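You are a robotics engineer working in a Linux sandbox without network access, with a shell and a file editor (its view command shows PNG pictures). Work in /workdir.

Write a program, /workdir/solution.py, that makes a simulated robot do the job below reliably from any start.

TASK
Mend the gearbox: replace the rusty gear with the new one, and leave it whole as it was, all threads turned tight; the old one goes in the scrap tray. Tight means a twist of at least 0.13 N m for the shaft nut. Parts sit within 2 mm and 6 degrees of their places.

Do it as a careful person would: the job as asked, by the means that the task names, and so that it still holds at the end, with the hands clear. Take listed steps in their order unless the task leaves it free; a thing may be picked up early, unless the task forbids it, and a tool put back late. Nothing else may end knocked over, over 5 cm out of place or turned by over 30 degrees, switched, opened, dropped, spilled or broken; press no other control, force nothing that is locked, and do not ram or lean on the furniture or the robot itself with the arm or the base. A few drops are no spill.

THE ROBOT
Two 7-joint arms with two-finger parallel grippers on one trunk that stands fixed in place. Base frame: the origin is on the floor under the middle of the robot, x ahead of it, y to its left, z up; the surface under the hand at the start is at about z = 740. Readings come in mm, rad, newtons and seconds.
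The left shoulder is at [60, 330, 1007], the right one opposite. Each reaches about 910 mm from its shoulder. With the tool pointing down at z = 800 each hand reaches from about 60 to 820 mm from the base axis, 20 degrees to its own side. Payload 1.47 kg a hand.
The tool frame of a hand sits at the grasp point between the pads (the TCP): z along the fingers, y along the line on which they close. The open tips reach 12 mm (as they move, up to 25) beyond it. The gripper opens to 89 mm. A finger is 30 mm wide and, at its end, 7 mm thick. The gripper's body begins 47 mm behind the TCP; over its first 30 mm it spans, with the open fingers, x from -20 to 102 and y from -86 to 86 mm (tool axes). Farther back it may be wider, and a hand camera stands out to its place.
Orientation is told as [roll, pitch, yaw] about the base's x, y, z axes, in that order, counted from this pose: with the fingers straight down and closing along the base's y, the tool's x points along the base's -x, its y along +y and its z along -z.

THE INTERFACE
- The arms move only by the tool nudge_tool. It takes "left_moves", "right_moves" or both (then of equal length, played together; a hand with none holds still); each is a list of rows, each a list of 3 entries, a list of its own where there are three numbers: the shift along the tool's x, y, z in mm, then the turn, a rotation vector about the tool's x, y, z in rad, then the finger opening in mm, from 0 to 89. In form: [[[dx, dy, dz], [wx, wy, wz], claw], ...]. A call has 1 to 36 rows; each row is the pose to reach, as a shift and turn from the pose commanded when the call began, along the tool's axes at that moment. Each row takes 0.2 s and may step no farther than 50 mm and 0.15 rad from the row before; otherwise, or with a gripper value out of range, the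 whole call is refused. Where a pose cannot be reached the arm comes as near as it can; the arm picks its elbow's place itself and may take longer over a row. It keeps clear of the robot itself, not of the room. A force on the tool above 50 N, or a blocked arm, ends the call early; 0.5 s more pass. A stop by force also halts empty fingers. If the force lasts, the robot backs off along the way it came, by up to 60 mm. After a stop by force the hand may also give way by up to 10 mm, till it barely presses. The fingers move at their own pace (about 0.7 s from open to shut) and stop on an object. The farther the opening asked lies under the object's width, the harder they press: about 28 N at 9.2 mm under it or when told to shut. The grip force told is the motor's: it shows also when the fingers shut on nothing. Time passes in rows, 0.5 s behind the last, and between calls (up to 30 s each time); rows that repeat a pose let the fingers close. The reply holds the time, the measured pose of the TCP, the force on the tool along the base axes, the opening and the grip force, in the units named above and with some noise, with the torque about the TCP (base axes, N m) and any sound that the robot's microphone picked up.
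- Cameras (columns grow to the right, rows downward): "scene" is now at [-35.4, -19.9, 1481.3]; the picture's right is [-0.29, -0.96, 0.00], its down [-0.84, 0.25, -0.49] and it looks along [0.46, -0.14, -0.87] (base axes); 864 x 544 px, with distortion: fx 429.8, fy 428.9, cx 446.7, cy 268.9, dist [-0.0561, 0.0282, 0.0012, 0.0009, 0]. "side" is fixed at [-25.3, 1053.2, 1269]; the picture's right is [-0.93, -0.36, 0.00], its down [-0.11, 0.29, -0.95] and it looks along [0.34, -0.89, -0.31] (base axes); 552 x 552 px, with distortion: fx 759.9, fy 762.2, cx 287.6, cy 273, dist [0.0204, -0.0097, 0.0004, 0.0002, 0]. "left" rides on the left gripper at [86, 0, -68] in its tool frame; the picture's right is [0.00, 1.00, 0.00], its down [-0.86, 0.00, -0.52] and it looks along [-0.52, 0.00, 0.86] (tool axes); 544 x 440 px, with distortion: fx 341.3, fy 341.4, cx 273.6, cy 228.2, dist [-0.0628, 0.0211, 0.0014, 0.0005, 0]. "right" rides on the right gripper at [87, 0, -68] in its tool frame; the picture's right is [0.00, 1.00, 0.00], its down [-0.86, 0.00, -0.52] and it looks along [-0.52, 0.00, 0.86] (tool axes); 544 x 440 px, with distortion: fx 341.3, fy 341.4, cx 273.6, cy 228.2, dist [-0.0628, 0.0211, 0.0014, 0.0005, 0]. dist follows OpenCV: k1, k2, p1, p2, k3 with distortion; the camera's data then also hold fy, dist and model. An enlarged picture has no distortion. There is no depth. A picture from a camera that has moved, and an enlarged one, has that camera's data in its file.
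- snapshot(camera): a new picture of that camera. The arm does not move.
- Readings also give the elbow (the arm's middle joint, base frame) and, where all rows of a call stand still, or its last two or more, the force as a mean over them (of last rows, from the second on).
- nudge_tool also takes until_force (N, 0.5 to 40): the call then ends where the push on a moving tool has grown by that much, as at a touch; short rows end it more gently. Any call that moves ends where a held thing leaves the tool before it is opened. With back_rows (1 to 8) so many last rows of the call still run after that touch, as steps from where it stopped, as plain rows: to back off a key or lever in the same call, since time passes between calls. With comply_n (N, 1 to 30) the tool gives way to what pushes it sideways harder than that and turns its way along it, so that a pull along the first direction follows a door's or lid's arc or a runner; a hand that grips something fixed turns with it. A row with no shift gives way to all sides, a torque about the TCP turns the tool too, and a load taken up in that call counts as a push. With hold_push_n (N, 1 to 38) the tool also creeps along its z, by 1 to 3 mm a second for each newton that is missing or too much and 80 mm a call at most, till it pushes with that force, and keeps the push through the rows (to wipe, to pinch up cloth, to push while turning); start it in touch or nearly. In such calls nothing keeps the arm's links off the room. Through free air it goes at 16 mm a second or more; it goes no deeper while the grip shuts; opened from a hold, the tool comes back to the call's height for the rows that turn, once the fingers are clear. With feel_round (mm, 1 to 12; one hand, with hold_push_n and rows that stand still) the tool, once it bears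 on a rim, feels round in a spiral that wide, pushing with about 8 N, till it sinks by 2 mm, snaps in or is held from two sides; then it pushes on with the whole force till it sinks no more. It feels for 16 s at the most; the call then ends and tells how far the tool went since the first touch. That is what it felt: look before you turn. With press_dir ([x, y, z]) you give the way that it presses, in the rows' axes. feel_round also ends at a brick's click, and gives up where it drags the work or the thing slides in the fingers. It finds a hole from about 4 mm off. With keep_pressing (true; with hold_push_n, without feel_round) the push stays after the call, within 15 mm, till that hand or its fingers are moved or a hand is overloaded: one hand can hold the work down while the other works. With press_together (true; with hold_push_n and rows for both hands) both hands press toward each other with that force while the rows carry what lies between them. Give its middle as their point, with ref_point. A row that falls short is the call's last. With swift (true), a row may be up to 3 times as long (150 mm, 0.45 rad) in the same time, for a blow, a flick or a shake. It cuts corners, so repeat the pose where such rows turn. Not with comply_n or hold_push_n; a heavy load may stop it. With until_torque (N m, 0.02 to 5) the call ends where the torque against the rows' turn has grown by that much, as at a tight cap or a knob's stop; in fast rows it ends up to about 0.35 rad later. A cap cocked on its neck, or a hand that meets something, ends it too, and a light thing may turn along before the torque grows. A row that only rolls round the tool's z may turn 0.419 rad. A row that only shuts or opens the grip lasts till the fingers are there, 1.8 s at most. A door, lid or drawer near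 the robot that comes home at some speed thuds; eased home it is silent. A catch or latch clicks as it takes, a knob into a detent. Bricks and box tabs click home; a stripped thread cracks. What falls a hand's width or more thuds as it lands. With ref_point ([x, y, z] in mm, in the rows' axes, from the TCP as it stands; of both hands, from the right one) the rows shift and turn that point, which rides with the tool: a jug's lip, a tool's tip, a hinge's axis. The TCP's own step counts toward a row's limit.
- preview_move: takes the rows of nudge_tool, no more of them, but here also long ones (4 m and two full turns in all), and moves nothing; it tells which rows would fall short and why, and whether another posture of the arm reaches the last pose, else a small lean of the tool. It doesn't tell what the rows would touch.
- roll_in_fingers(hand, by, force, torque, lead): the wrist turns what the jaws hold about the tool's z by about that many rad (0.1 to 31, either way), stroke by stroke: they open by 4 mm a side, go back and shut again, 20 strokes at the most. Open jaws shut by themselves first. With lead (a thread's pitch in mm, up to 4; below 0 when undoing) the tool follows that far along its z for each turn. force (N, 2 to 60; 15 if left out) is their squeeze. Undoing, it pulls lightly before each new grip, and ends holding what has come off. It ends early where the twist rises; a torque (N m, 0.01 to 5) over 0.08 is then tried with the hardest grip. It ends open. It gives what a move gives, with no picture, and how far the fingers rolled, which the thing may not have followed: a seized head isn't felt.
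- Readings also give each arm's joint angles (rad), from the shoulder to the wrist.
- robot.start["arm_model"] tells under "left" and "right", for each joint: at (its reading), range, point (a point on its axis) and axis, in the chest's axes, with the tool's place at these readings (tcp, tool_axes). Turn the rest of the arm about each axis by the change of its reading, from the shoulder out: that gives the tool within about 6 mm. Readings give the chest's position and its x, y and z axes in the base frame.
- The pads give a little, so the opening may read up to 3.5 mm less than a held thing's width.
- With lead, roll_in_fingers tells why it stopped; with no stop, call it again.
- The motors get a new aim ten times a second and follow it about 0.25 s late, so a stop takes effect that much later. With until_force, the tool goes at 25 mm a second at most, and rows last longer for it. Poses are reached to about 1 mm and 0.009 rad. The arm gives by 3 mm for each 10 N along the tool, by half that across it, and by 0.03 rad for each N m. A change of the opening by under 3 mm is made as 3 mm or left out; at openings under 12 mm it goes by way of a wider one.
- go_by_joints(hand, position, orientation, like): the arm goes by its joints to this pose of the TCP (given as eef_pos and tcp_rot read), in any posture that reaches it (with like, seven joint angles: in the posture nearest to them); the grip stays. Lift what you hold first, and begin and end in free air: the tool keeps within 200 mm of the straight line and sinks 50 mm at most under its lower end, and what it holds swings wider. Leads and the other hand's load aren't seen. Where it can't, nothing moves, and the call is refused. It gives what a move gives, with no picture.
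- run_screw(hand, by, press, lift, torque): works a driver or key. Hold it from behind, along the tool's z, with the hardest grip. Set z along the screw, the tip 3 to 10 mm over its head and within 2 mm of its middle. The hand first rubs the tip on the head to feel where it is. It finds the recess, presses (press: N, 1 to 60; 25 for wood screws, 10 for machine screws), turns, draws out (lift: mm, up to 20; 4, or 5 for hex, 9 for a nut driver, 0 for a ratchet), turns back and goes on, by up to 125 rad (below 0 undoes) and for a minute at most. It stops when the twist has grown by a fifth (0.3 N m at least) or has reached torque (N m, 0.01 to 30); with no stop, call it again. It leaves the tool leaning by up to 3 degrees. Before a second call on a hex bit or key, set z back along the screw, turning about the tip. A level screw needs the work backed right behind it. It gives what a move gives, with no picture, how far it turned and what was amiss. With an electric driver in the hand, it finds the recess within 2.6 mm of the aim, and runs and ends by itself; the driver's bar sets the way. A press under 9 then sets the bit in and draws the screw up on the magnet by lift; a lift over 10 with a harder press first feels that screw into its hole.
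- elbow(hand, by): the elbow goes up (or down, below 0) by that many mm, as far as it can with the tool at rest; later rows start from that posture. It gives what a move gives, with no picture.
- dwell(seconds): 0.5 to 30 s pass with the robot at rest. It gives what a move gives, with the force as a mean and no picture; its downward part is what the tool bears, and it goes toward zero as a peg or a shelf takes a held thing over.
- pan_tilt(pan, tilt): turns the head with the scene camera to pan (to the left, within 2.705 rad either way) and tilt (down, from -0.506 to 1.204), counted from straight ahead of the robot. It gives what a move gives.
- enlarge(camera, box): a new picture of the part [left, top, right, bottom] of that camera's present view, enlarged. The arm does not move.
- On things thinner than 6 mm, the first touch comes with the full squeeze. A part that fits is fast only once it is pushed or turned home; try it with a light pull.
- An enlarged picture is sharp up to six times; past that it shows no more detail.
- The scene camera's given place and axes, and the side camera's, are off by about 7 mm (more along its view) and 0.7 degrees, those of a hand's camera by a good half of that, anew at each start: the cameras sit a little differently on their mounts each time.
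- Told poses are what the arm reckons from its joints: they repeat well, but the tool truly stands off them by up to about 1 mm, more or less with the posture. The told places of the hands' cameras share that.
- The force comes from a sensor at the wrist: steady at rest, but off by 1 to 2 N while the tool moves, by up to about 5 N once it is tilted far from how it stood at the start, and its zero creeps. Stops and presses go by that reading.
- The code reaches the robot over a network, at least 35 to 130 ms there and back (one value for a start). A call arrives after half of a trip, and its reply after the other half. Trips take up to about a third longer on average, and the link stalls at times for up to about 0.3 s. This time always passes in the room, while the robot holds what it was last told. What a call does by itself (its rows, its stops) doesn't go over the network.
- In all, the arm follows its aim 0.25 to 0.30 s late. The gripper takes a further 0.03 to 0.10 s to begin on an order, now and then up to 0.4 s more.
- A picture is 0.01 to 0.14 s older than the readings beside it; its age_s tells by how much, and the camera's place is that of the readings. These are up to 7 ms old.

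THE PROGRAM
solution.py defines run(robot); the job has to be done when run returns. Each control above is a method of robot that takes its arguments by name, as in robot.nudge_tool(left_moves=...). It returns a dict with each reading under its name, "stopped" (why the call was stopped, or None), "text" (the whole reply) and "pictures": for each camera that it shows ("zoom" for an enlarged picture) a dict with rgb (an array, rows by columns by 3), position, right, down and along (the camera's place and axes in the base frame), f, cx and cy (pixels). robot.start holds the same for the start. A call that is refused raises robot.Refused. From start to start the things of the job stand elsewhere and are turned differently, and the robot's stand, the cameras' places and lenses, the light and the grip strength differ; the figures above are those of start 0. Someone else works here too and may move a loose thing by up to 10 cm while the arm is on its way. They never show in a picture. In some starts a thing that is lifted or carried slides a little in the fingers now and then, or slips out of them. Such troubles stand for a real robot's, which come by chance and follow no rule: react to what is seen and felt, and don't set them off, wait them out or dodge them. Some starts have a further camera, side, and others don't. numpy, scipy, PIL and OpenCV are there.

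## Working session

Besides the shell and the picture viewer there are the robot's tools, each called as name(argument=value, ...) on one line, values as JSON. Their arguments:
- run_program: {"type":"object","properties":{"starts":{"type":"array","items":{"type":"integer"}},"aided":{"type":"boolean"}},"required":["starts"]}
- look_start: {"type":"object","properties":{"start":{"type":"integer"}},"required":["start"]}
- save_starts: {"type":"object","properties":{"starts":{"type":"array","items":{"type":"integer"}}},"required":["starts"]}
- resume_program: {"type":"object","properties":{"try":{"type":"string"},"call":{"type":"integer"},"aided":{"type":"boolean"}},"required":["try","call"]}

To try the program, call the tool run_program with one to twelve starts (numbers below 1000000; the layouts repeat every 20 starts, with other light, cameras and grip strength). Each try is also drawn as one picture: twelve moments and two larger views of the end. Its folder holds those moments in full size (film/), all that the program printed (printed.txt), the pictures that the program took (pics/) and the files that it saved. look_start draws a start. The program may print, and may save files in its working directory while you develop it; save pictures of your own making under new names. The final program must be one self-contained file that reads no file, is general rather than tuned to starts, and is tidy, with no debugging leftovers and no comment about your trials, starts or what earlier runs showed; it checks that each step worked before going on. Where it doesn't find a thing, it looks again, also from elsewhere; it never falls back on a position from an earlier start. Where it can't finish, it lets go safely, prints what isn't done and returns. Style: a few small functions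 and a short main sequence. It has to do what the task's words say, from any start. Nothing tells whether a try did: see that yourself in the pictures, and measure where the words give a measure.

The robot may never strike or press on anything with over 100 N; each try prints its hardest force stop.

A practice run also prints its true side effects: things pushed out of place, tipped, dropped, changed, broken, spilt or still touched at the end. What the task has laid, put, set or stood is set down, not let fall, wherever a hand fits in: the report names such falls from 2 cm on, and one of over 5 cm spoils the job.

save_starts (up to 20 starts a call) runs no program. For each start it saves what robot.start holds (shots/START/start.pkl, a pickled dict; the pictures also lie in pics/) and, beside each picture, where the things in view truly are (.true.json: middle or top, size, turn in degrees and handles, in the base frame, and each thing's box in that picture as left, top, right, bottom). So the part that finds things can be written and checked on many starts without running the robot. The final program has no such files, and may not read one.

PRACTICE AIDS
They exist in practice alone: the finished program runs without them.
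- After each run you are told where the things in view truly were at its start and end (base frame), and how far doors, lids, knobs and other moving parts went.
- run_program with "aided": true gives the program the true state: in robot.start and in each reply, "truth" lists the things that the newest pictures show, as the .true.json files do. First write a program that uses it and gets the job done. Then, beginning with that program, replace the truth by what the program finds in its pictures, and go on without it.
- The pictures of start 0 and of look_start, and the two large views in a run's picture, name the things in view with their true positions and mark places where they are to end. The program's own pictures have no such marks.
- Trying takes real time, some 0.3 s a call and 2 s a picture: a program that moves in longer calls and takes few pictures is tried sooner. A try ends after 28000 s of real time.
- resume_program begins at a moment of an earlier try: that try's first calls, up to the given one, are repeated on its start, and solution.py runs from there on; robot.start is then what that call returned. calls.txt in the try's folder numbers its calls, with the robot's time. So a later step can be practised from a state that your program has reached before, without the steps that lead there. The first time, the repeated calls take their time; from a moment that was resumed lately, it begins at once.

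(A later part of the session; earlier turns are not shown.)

```bash
cd /workdir && ls && ls runs && wc -l src/*.py && cat src/a_head.py src/b_parts.py
```

```text
core.py
dbg.py
dev.py
exp.py
exp0.py
lg
lib_motion.py
log.txt
mine
montage.py
pics
runs
shots
solution.py
src
start0
t1.py
t2.py
t3.py
t4.py
t5.py
002_start4
003_start4
004_start4
005_start4
006_start4
007_start4
008_start4
009_start4
010_start4
011_start4
   82 src/a_head.py
   51 src/b_parts.py
  164 src/c_vision.py
   71 src/d_colour.py
  115 src/e_arm.py
  159 src/f_job.py
  210 src/g_handle.py
  852 total
"""Mend the gearbox: strip the shaft, swap the rusty gear for the new one, build it up again.

Lengths are in mm, angles in rad, forces in N, all in the base frame unless said otherwise.
"""
import math
from collections import namedtuple

import cv2
import numpy as np
from scipy import fft
from scipy.optimize import least_squares
from scipy.spatial.transform import Rotation

BENCH = 740.0
# Heights above the bench.
NUT_TOP, STUD_TOP, BOARD, PEG_TOP, TRAY_RIM, TRAY_FLOOR = 115.8, 113.0, 12.0, 33.0, 35.0, 4.0
LEAD = 1.25
STROKE = math.radians(300)
TIGHT = 0.19
REACH = 675.0
UP = np.array([0.0, 0.0, 1.0])
DOWN = np.diag([-1.0, 1.0, -1.0])

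Pose = namedtuple("Pose", "pos rot")
Sight = namedtuple("Sight", "pos rot score")


class Stuck(Exception):
    """The job cannot be carried on."""


class Mishap(Exception):
    """A step went wrong and may be tried again."""


# ---------------------------------------------------------------- geometry

def turn(vector):
    return Rotation.from_rotvec(vector).as_matrix()


def turn_of(rot):
    return Rotation.from_matrix(rot).as_rotvec()


def yaw_of(rot):
    return math.atan2(rot[1, 0] - rot[0, 1], rot[0, 0] + rot[1, 1])


def tilt_of(rot):
    return math.acos(min(1.0, max(-1.0, rot[2, 2])))


def at_height(point, z):
    return np.array([point[0], point[1], z], float)


def span(a, b):
    return math.hypot(a[0] - b[0], a[1] - b[1])


def wrapped(angle, period=math.tau):
    return math.remainder(angle, period)


def spin(yaw):
    return turn(UP * yaw)


def lean_of(rot):
    """The rotation vector that tips the vertical onto the frame's z."""
    return turn_of(rot @ spin(-yaw_of(rot)))


def compose(a, b):
    return Pose(a.pos + a.rot @ b.pos, a.rot @ b.rot)


def inverse(pose):
    return Pose(-pose.rot.T @ pose.pos, pose.rot.T)


# ---------------------------------------------------------------- the parts

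def polar(radii, angles, x=0.0):
    return np.column_stack([x + radii * np.cos(angles), radii * np.sin(angles), 0.0 * angles])


def circle(radius, x=0.0, corners=40):
    return polar(radius, np.arange(corners) * math.tau / corners, x)


def rectangle(length, width):
    return np.array([[1, 1, 0], [-1, 1, 0], [-1, -1, 0], [1, -1, 0]]) * [length / 2, width / 2, 0]


class Part:
    """A part, known by the edges of its top face; its frame lies in the middle of that face."""

    def __init__(self, name, loops, width, height, symmetry, bare=1.2):
        self.name, self.width, self.height, self.pitch = name, width, height, math.tau / symmetry
        self.bare = bare  # so much of its foot stays below the fingertips
        points, tangents = [], []
        for loop in loops:
            for a, b in zip(loop, np.roll(loop, -1, axis=0)):
                length = np.linalg.norm(b - a)
                count = max(1, round(length / 1.3))
                points += [a + (b - a) * (k + 0.5) / count for k in range(count)]
                tangents += [(b - a) / length] * count
        self.points, self.tangents = np.array(points), np.array(tangents)
        self.radius = float(np.linalg.norm(self.points, axis=1).max())

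    def edges(self, pose):
        return pose.pos + self.points @ pose.rot.T, self.tangents @ pose.rot.T


def gear(name, teeth, width, ringed):
    radii = width / 2 + np.array([-2.2, 0.7, 0.7, -2.2])
    angles = np.arange(teeth)[:, None] * math.tau / teeth + np.array([-1.95, -0.95, 0.95, 1.95]) / radii
    face = [polar(np.tile(radii, teeth), angles.ravel())] + ([circle(16.5), circle(13.9)] if ringed else [])
    return Part(name, [loop - 0.5 * UP for loop in face] + ([] if ringed else [circle(9.1)]), width, 13.0, teeth)


STAND = Part("gearbox stand", [rectangle(200, 150)], 150.0, 10.0, 2)
NUT = Part("shaft nut", [circle(10.97, corners=6), circle(4.25, corners=24)], 19.0, 15.0, 6, bare=2.8)
PLATE = Part("bridge plate", [rectangle(71.4, 25.5), circle(4.8, -21, 24), circle(4.8, 21, 24)], 26.0, 9.0, 2)
RED = gear("red-ringed gear", 31, 58.0, True)
YELLOW = gear("yellow-ringed gear", 28, 53.0, True)
BLUE = gear("blue-ringed gear", 25, 48.0, True)
RUSTY = gear("rusty gear", 22, 43.0, False)
NEW = gear("new gear", 22, 43.0, False)
```

```bash
cd /workdir && cat src/c_vision.py src/d_colour.py
```

```text
# ---------------------------------------------------------------- pictures

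def project(pic, points):
    rays = np.asarray(points, float) - pic["position"]
    depth = np.maximum(rays @ pic["along"], 1.0)
    x, y = rays @ pic["right"] / depth, rays @ pic["down"] / depth
    k1, k2, p1, p2, k3 = pic.get("dist", np.zeros(5))
    r2 = np.minimum(x * x + y * y, 3.0)
    gain = 1 + r2 * (k1 + r2 * (k2 + r2 * k3))
    u = x * gain + 2 * p1 * x * y + p2 * (r2 + 2 * x * x)
    v = y * gain + p1 * (r2 + 2 * y * y) + 2 * p2 * x * y
    return np.stack([pic["cx"] + pic["f"] * u, pic["cy"] + pic.get("fy", pic["f"]) * v], -1)


def box_around(pic, point, half):
    """The part of the picture that shows about half mm to each side of the point."""
    pixels = project(pic, point + circle(half))
    size = np.array(pic["rgb"].shape[1::-1])
    low = np.clip(pixels.min(0), 0, size - 40)
    return [int(value) for value in (*low, *np.clip(pixels.max(0), low + 40, size))]


def sample(image, pixels):
    return cv2.remap(image, np.clip(pixels, -9, 9999).astype(np.float32), None, cv2.INTER_LINEAR)


def carried(pic, shift, rot):
    """The camera's data after turning it about the origin and shifting it."""
    axes = {key: rot @ pic[key] for key in ("right", "down", "along")}
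    return dict(pic, position=shift + rot @ pic["position"], **axes)


def remounted(pic, error):
    """The camera's data corrected by a shift and a turn along its own axes."""
    axes = np.column_stack([pic["right"], pic["down"], pic["along"]])
    rot = turn(axes @ error[3:])
    return carried(pic, pic["position"] + axes @ error[:3] - rot @ pic["position"], rot)


def along_ray(pic, points, z):
    """Where the camera's rays through these points are at height z."""
    rays = points - pic["position"]
    return pic["position"] + rays * (z - pic["position"][2]) / rays[..., 2:]


def plan_view(pic, centre, half, cell):
    """The picture laid on the level plane through centre: colours, places, and which cells are in view."""
    steps = np.arange(-round(half / cell), round(half / cell) + 1) * cell
    places = centre + np.stack(np.meshgrid(steps, steps, [0.0], indexing="ij"), -1)[:, :, 0]
    pixels = project(pic, places)
    blur = max(0.3, 0.4 * cell * pic["f"] / np.linalg.norm(centre - pic["position"]))
    image = cv2.GaussianBlur(pic["rgb"].astype(np.float32), (0, 0), blur)
    seen = ((pixels >= 1) & (pixels <= np.array(image.shape[1::-1]) - 2)).all(-1)
    return sample(image, pixels), places, seen


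def gradients(image):
    return cv2.Sobel(image, -1, 1, 0, scale=0.125), cv2.Sobel(image, -1, 0, 1, scale=0.125)


def edge_field(colours, seen):
    """Each edge as a complex number of size up to 1 whose phase is twice its direction."""
    gy, gx = gradients(colours)
    field = ((gy - 1j * gx) ** 2).sum(-1)
    power = (gx ** 2 + gy ** 2).sum(-1)
    inner = cv2.erode(seen.astype(np.uint8), np.ones((5, 5), np.uint8)) > 0
    noise = 8 * np.percentile(power[inner], 30) + 4 if inner.any() else 1.0
    return (inner * field / (power + noise)).astype(np.complex64)


def match(pic, part, centre, reach, rots, rises=(0.0,), keep=3):
    """The likeliest poses of a part within reach of centre, among the given turns and rises."""
    cell = max(0.5, 0.8 * np.linalg.norm(centre - pic["position"]) / pic["f"])
    colours, places, seen = plan_view(pic, centre, reach + 1.2 * part.radius, cell)
    size = fft.next_fast_len(len(colours))
    spectrum = fft.fft2(edge_field(colours, seen), (size, size))
    near = np.abs(places - centre).max(-1) <= reach
    found = []
    for rise in rises:
        middle = along_ray(pic, centre, centre[2] + rise)
        for rot in rots:
            points, tangents = part.edges(Pose(middle, rot))
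            flat = along_ray(pic, points, centre[2])
            ways = along_ray(pic, points + 0.1 * tangents, centre[2]) - flat
            cells = np.rint((flat - centre)[:, :2] / cell).astype(int) % size
            stencil = np.zeros((size, size), np.complex64)
            np.add.at(stencil, tuple(cells.T), np.exp(2j * np.arctan2(ways[:, 1], ways[:, 0])) / len(cells))
            scores = fft.ifft2(spectrum * fft.fft2(stencil).conj()).real[:len(near), :len(near)] * near
            best = np.unravel_index(scores.argmax(), scores.shape)
            found.append(Sight(along_ray(pic, places[best], middle[2]), rot, float(scores[best])))
    return sorted(found, key=lambda sight: -sight.score)[:keep]


def with_gradients(pic):
    gx, gy = gradients(cv2.GaussianBlur(pic["rgb"].astype(np.float32), (0, 0), 1.0))
    return dict(pic, gx=gx, gy=gy, noise=float(np.percentile(np.linalg.norm(gx, axis=-1), 40)))


def nearest_edges(pic, points, tangents, reach):
    """For each model point: the picture's edge near it, its normal, its weight, and pixels per mm."""
    pixels = project(pic, points)
    ways = project(pic, points + 0.1 * tangents) - pixels
    ways /= np.linalg.norm(ways, axis=1, keepdims=True) + 1e-9
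    normals = ways[:, ::-1] * [1, -1]
    scale = pic["f"] / np.linalg.norm(points.mean(0) - pic["position"])
    steps = np.linspace(-1, 1, 25)
    stride = max(2.5, reach * scale)
    lines = pixels[:, None] + normals[:, None] * stride * steps[:, None]
    slope = np.stack([sample(pic["gx"], lines), sample(pic["gy"], lines)], -1)
    across, aslant = (np.linalg.norm(np.einsum("nkcd,nd->nkc", slope, axis), axis=-1) for axis in (normals, ways))
    before, here, after = across[:, :-2], across[:, 1:-1], across[:, 2:]
    strength = np.maximum(here - 1.4 * aslant[:, 1:-1], 0) * (here >= before) * (here > after)
    best = np.arange(len(points)), (np.sqrt(strength) * np.exp(-steps[1:-1] ** 2)).argmax(1)
    fraction = 0.5 * (after[best] - before[best]) / np.maximum(2 * here[best] - before[best] - after[best], 1e-3)
    offset = stride * (steps[1:-1][best[1]] + np.clip(fraction, -0.5, 0.5) * (steps[1] - steps[0]))
    weight = np.clip(strength[best] / (2 * pic["noise"] + 0.3) - 1, 0, 1)
    return pixels + normals * offset[:, None], normals, weight, scale


def fit_edges(scene, spread, reaches=(1.5, 1.0, 0.7, 0.5, 0.5)):
    """Fits the parameters x of scene(x), a list of (picture, points, tangents), to the pictures' edges.

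    Each parameter is expected within its spread of 0. Gives x and each picture's share of matched points.
    """
    spread = np.asarray(spread, float)
    x = np.zeros(len(spread))
    for reach in reaches:
        edges = [nearest_edges(*view, reach) for view in scene(x * spread)]

        def misses(trial):
            return [((project(pic, points) - aims) * normals).sum(1) / max(scale, 4.0)
                    for (pic, points, _), (aims, normals, _, scale) in zip(scene(trial * spread), edges)]

        miss = np.concatenate(misses(x))
        slopes = np.column_stack([np.concatenate(misses(x + 1e-3 * axis)) - miss for axis in np.eye(len(x))]) / 1e-3
        step = np.zeros(len(x))
        for _ in range(4):
            weight = np.concatenate([edge[2] for edge in edges]) / (1 + ((miss + slopes @ step) / (0.25 * reach)) ** 2)
            pull = slopes.T * weight / 0.3 ** 2
            step = -np.linalg.solve(pull @ slopes + np.eye(len(x)), pull @ miss + x)
        x = x + step
    return x * spread, [float(np.mean(edge[2] * (np.abs(miss) < 0.25))) for edge, miss in zip(edges, misses(x))]


def shifted(pose, x):
    return Pose(pose.pos + x[:3], turn(x[3:6]) @ pose.rot)


def refine(pics, part, pose, rise=4.0, tilt=0.1):
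    x, shares = fit_edges(lambda x: [(pic, *part.edges(shifted(pose, x))) for pic in pics],
                          [5.0, 5.0, rise, tilt, tilt, 0.2])
    return Sight(*shifted(pose, x), float(np.mean(shares)))


def spins(part, step=1.2):
    count = math.ceil(part.pitch * part.radius / step)
    return [spin(part.pitch * k / count) for k in range(count)]


def find(pic, part, centre, reach, rots=None, rises=(0.0,), **leeway):
    guesses = match(pic, part, centre, reach, rots or spins(part), rises)
    return max((refine([pic], part, guess, **leeway) for guess in guesses), key=lambda sight: sight.score)


# ---------------------------------------------------------------- things known by their colour

def materials(pic, centre, half, cell):
    """A plan view sorted into mat, yellow paint, wood and red plastic; the mat sets the colour cast."""
    colours, places, seen = plan_view(pic, centre, half, cell)
    red, green, blue = np.log(cv2.GaussianBlur(colours, (0, 0), 0.7) + 6).transpose(2, 0, 1)
    warm, yellow = red - green, green - blue
    greenish = seen & (warm < -0.22)
    if greenish.sum() > 0.05 * seen.sum():
        warm = warm - np.clip(np.median(warm[greenish]) + 0.33, -0.12, 0.12)
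        yellow = yellow - np.clip(np.median(yellow[greenish]) - 0.11, -0.15, 0.15)
    masks = {"mat": warm < -0.19, "red": warm > 0.5,
             "paint": (np.abs(warm - 0.14) < 0.2) & (yellow > 0.37),
             "wood": (np.abs(warm - 0.14) < 0.11) & (np.abs(yellow - 0.26) < 0.13)}
    return {name: (mask & seen).astype(np.float32) for name, mask in masks.items()}, places


def box_stencil(length, width, yaw, cell, half):
    steps = np.arange(-round(half / cell), round(half / cell) + 1) * cell
    local = (steps[:, None] + 1j * steps) * np.exp(-1j * yaw)
    return ((np.abs(local.real) <= length / 2) & (np.abs(local.imag) <= width / 2)).astype(np.float32)


def ring_stencil(inner, outer, cell):
    steps = np.arange(-round(outer / cell), round(outer / cell) + 1) * cell
    radii = np.hypot(steps[:, None], steps)
    return ((radii >= inner) & (radii <= outer)).astype(np.float32)


def cover(mask, stencil):
    """The share of the stencil that the mask covers, for each place of the stencil."""
    return cv2.filter2D(mask, -1, stencil / stencil.sum(), borderType=cv2.BORDER_CONSTANT)


def peak(scores, places, least):
    best = np.unravel_index(scores.argmax(), scores.shape)
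    return places[best] if scores[best] >= least else None


def spot_stand(pic):
    """The middle of the gearbox stand: a yellow frame with mat around it."""
    masks, places = materials(pic, np.array([550.0, 0.0, BENCH + 10]), 750, 5.0)
    scores = []
    for yaw in np.arange(0, math.pi, math.pi / 16):
        core, case, stand, near, far = (box_stencil(200 + more, 150 + more, yaw, 5.0, 170)
                                        for more in (-90, -50, -5, 15, 50))
        scores.append(cover(masks["paint"], stand - case) - cover(masks["paint"] + masks["mat"], core)
                      + 0.5 * cover(masks["mat"], far - near))
    return peak(np.max(scores, 0), places, 0.7)


def spot_new_gear(pic):
    """The new gear: a small steel disc with the wooden board around it."""
    masks, places = materials(pic, np.array([550.0, 0.0, BENCH + PEG_TOP]), 750, 2.5)
    steel = 1 - np.clip(sum(masks.values()), 0, 1)
    scores = np.minimum(cover(steel, ring_stencil(8, 19, 2.5)), 0.6) + 2 * cover(masks["wood"], ring_stencil(30, 44, 2.5))
    return peak(scores, places, 2.35)


def spot_tray(pic, centre=(550.0, 0.0), half=750, cell=4.0):
    """The middle of the tray's opening: the widest red patch."""
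    masks, places = materials(pic, at_height(centre, BENCH + TRAY_RIM), half, cell)
    red = masks["red"].astype(np.uint8)
    cv2.drawContours(red, cv2.findContours(red, cv2.RETR_EXTERNAL, cv2.CHAIN_APPROX_SIMPLE)[0], -1, 1, cv2.FILLED)
    room = cv2.distanceTransform(red, cv2.DIST_L2, 5) * cell
    if room.max() < 48:
        return None
    middle = (room > room.max() - 8) & (np.linalg.norm(places - peak(room, places, 0), axis=-1) < 70)
    return places[middle].mean(0)
```

```bash
cd /workdir && cat src/e_arm.py src/f_job.py
```

```text
# ---------------------------------------------------------------- an arm

def tip_reach(opening):
    """How far the fingertips, which swing on 55 mm links, stand beyond the TCP."""
    return math.sqrt(55.0 ** 2 - (opening / 2 - 9.0) ** 2) - 30.0


class Arm:
    """One arm and its camera. A hand's pose has z up and x away from the camera; its tool axes are rot @ DOWN."""

    def __init__(self, robot, side):
        self.robot, self.side, self.reply = robot, side, robot.start
        self.sign = 1 if side == "left" else -1
        self.shoulder = np.array([60.0, 330.0 * self.sign])
        self.aim, self.claw = self.pose(), min(89.0, float(self.read("opening")))
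        self.camera = carried(robot.start["pictures"][side], *inverse(self.aim))
        self.mount, self.calibrated = np.zeros(6), False
        self.load, self.hold, self.resting = None, None, False

    def read(self, name):
        return np.array(self.reply[f"{self.side}_{name}"], float)

    def pose(self):
        return Pose(self.read("eef_pos"), Rotation.from_euler("xyz", self.read("tcp_rot")).as_matrix())

    def reaches(self, point):
        return 210 < span(point, self.shoulder) < REACH

    def bearing(self, point):
        return math.atan2(point[1] - self.shoulder[1], point[0] - self.shoulder[0])

    def wrist(self, pose):
        """The angle of the last joint at this pose."""
        return wrapped(self.sign * (yaw_of(pose.rot) - self.bearing(pose.pos)) - math.pi)

    def heading(self, pose):
        """The pose's yaw, counted on through the wrist's range without a jump."""
        return self.bearing(pose.pos) + self.sign * (self.wrist(pose) + math.pi)

    def jump(self, pose):
        """Goes by the joints to a pose in free air, with the elbow up."""
        like = [-self.sign * self.bearing(pose.pos), -0.1, 0.0, 2.0, 0.0, 1.2, self.wrist(pose)]
        self.reply = self.robot.go_by_joints(hand=self.side, position=pose.pos.tolist(), like=like,
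                                             orientation=[0.0, 0.0, yaw_of(pose.rot)])
        self.aim, self.resting = self.pose(), False

    def rest(self):
        if not self.resting:
            self.move(at_height(self.aim.pos, max(self.aim.pos[2], BENCH + 220)))
            self.jump(Pose(np.array([300.0, 480.0 * self.sign, BENCH + 380]), spin(self.sign * math.pi / 2)))
            self.resting = True

    def rows(self, waypoints, step):
        """Even steps from the present aim through the waypoints, each a (position, rot, opening)."""
        rows, start = [], self.aim
        for pos, rot, claw in waypoints:
            end = Pose(pos, rot)
            yaw, swing = self.heading(start), self.heading(end) - self.heading(start)
            lean, tip = lean_of(start.rot), lean_of(rot) - lean_of(start.rot)
            way = pos - start.pos
            only_rolls = np.linalg.norm(way) < 3 and span(pos, start.pos) < 0.01 and np.linalg.norm(tip) < 1e-4
            count = math.ceil(max(1, np.linalg.norm(way) / step,
                                  (abs(swing) + np.linalg.norm(tip)) / (0.41 if only_rolls else 0.145)))
            rows += [(start.pos + way * k, turn(lean + tip * k) @ spin(yaw + swing * k), claw)
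                     for k in np.arange(1, count + 1) / count]
            start = end
        return rows

    def play(self, rows, **options):
        """Runs the rows; tells whether a touch or a twist ended them early."""
        for first in range(0, len(rows), 36):
            batch, axes = rows[first:first + 36], self.aim.rot @ DOWN
            moves = [[(axes.T @ (pos - self.aim.pos)).tolist(), turn_of(axes.T @ rot @ DOWN).tolist(), float(claw)]
                     for pos, rot, claw in batch]
            self.reply = self.robot.nudge_tool(**{f"{self.side}_moves": moves}, **options)
            self.aim, self.claw = Pose(*batch[-1][:2]), batch[-1][2]
            stopped = self.reply["stopped"]
            short = np.linalg.norm(self.pose().pos - self.aim.pos) > 4
            if stopped or short or "hold_push_n" in options:
                self.aim = self.pose()
            self.check_load()
            if (stopped or short) and not options:
                raise Mishap(stopped or f"the {self.side} hand fell short")
            if stopped:
                return True
        return False

    def follow(self, waypoints, step=45.0, **options):
        return self.play(self.rows(waypoints, step), **options)

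    def move(self, pos, rot=None, claw=None, **options):
        return self.follow([(pos, self.aim.rot if rot is None else rot, self.claw if claw is None else claw)], **options)

    def feel(self, pos, force, rot=None):
        """Goes slowly toward pos; tells whether something was touched."""
        return self.move(pos, rot, step=4.0, until_force=force)

    def check_load(self):
        if self.load and self.read("opening") < self.load.width - 5:
            part, self.load = self.load, None
            raise Mishap(f"the {part.name} is not in the fingers")

    def release(self):
        part, self.load = self.load, None
        claw = part.width + 12
        self.follow([(*self.aim, claw), (self.aim.pos + 25 * self.aim.rot[:, 2], self.aim.rot, claw)])

    def snapshot(self):
        return remounted(self.robot.snapshot(camera=self.side)["pictures"][self.side], self.mount)

    def zoom(self, point, half):
        box = box_around(remounted(carried(self.camera, *self.pose()), self.mount), point, half)
        return with_gradients(remounted(self.robot.enlarge(camera=self.side, box=box)["pictures"]["zoom"], self.mount))


# ---------------------------------------------------------------- the bench

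class Bench:
    """What is known about the work place."""

    def __init__(self, robot):
        self.robot = robot
        self.arms = [Arm(robot, "left"), Arm(robot, "right")]
        self.fitter = None
        self.top = BENCH
        self.gearbox, self.yaw = None, math.pi / 2
        self.board, self.seats, self.where = None, {}, {}
        self.head, self.head_error = robot.start["pictures"]["scene"], np.zeros(3)

    def use(self, arm):
        """Gives this arm the bench to itself."""
        for other in self.arms:
            if other is not arm:
                other.rest()
        arm.resting = False
        return arm

    def arm_for(self, point, preferred=None):
        preferred = preferred or self.fitter
        if preferred and preferred.reaches(point):
            return preferred
        return min(self.arms, key=lambda arm: abs(span(point, arm.shoulder) - 400))

    def across(self, arm):
        """The hand's turn in which the fingers close across the line of the two shafts."""
        side = arm.sign * math.pi / 2
        return spin(side + wrapped(self.yaw - side, math.pi))

    def headroom(self, point):
        """The height at which a hand with a part in it passes over everything at this place."""
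        return self.top + float(np.interp(span(point, self.gearbox), [105, 175], [155, 95]))

    def scene(self):
        self.head = carried(self.robot.snapshot(camera="scene")["pictures"]["scene"], self.head_error, np.eye(3))
        return self.head

    def scene_zoom(self, point, half):
        reply = self.robot.enlarge(camera="scene", box=box_around(self.head, point, half))
        return with_gradients(carried(reply["pictures"]["zoom"], self.head_error, np.eye(3)))

    @property
    def lowest(self):
        """The lowest height of the TCP over the shaft at which the gripper's body clears the stud."""
        return self.top + STUD_TOP - 45.5


def travel(bench, arm, goal, claw=None):
    """Up, over and down to the goal."""
    start, claw = arm.aim, arm.claw if claw is None else claw
    if span(start.pos, goal.pos) < 3 and np.linalg.norm(turn_of(start.rot.T @ goal.rot)) < 0.05:
        arm.move(*goal, claw)
        return
    rows = arm.rows([(at_height(goal.pos, max(goal.pos[2], bench.headroom(goal.pos))), goal.rot, claw)], 34.0)
    over = [(at_height(pos, max(pos[2], bench.headroom(pos))), rot, claw) for pos, rot, _ in rows]
    if start.pos[2] < bench.headroom(start.pos) - 3:
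        over.insert(0, (at_height(start.pos, bench.headroom(start.pos)), start.rot, arm.claw))
    arm.follow(over + [(*goal, claw)] * bool(goal.pos[2] < over[-1][0][2]), step=49.0)


def view_pose(bench, point, rot, beyond=50.0, above=80.0):
    """A pose from which the hand's camera looks down on the point, with the fingers that far beyond it."""
    pos = point + beyond * rot[:, 0]
    return Pose(at_height(pos, max(point[2] + above, bench.headroom(pos))), rot)


def overviews(bench):
    """Pictures of the bench, from more and more places."""
    yield bench.scene()
    for pan, tilt in ((0.0, 1.0), (0.5, 0.9), (-0.5, 0.9)):
        bench.robot.pan_tilt(pan=pan, tilt=tilt)
        yield bench.scene()
    bench.robot.pan_tilt(pan=0.0, tilt=1.0)
    for arm in bench.arms[::-1]:
        for y in (380.0, 100.0):
            bench.use(arm).rest()
            arm.jump(Pose(np.array([400.0, y * arm.sign, BENCH + 380]), spin(arm.sign * math.pi / 2)))
            yield arm.snapshot()


def spot(bench, finder, name):
    for pic in overviews(bench):
        place = finder(pic)
        if place is not None:
            return place
    raise Stuck(f"the {name} was not found")


# ---------------------------------------------------------------- calibration

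def solve_mount(views, top=None):
    """The camera's mounting error that makes several (picture, sight) of one part agree, and the part's place."""
    def misses(x):
        gaps = [x[:6] / [2.0, 2.0, 5.0, 0.006, 0.006, 0.006], [0.0 if top is None else (x[8] - top) / 0.2]]
        for pic, sight in views:
            true = remounted(pic, x[:6])
            distance = np.linalg.norm(sight.pos - pic["position"])
            gaps.append((project(true, x[6:]) - project(pic, sight.pos)) * distance / pic["f"] / 0.2)
            gaps.append([(np.linalg.norm(x[6:] - true["position"]) - distance) / 1.5])
        return np.concatenate(gaps)

    result = least_squares(misses, np.concatenate([np.zeros(6), views[0][1].pos]), x_scale="jac")
    if np.abs(result.fun).max() > 6:
        raise Mishap("the views of the part disagree")
    return result.x[:6], result.x[6:]


def calibrate(bench, arm, part, place):
    """Calibrates the hand's camera on a part: looks at it from both sides and touches its top."""
    arm.mount, views = np.zeros(6), []
    near, far = bench.across(arm), bench.across(arm) @ spin(math.pi)
    travel(bench, arm, view_pose(bench, place, near, 20, 140), claw=50)
    first = find(arm.zoom(place, 75), part, place, 65, rises=(-20, -10, 0, 10), tilt=0.02)
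    place = first.pos
    for rot, beyond, above in ((near, 50, 80), (near, 0, 45), (far, 0, 45), (far, 50, 80)):
        arm.move(*view_pose(bench, place, rot, beyond, above))
        pic = arm.zoom(place, part.radius + 25)
        sight = find(pic, part, place, 15, rises=(-6, 0, 6), tilt=0.02)
        if min(first.score, sight.score) < 0.5:
            raise Mishap(f"the {part.name} was not seen")
        views.append((pic, sight))
    _, place = solve_mount(views)
    arm.move(place + UP * (tip_reach(0) + 14), claw=0)
    if not arm.feel(place + UP * (tip_reach(0) - 14), 3.0):
        raise Mishap(f"the {part.name} was not felt")
    top = arm.pose().pos[2] - tip_reach(0)
    arm.move(arm.aim.pos + 20 * UP)
    arm.mount, place = solve_mount(views, top)
    arm.calibrated = True
    pics = [remounted(pic, arm.mount) for pic, _ in views]
    bench.where[part] = Pose(place, refine(pics, part, Pose(place, views[0][1].rot), tilt=1e-3).rot)
    LOG("calibrated", arm.side, arm.mount, place, [round(s.score, 2) for _, s in views])


def survey_gearbox(bench):
    """Finds the gearbox and notes where each part sits."""
    bench.gearbox = spot(bench, spot_stand, "gearbox")
    arm = bench.fitter = bench.use(min(bench.arms, key=lambda arm: span(bench.gearbox, arm.shoulder)))
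    calibrate(bench, arm, NUT, at_height(bench.gearbox, BENCH + NUT_TOP))
    nut = bench.where[NUT]
    under = nut.pos - NUT.height * UP
    arm.move(*view_pose(bench, under, arm.aim.rot, 30, 110), claw=50)
    plate = find(arm.zoom(under, 62), PLATE, under, 25, rise=0.5, tilt=1e-3)
    LOG("plate", plate.pos, plate.score, span(plate.pos, under))
    if plate.score < 0.4 or abs(span(plate.pos, under) - 21) > 2:
        raise Mishap("the bridge plate was not seen")
    bench.top, bench.gearbox, bench.yaw = nut.pos[2] - NUT_TOP, plate.pos, yaw_of(plate.rot)
    outward = spin(bench.yaw + math.pi * (plate.rot[:, 0] @ (under - plate.pos) < 0))
    bench.seats = {NUT: nut, PLATE: Pose(under - 21 * outward[:, 0], outward)}
    for level, part in enumerate((RED, YELLOW, BLUE, RUSTY)):
        bench.seats[part] = Pose(under - UP * (PLATE.height + level * part.height), outward)
    bench.where.update(bench.seats)
    bench.seats[NEW] = bench.seats[RUSTY]
```

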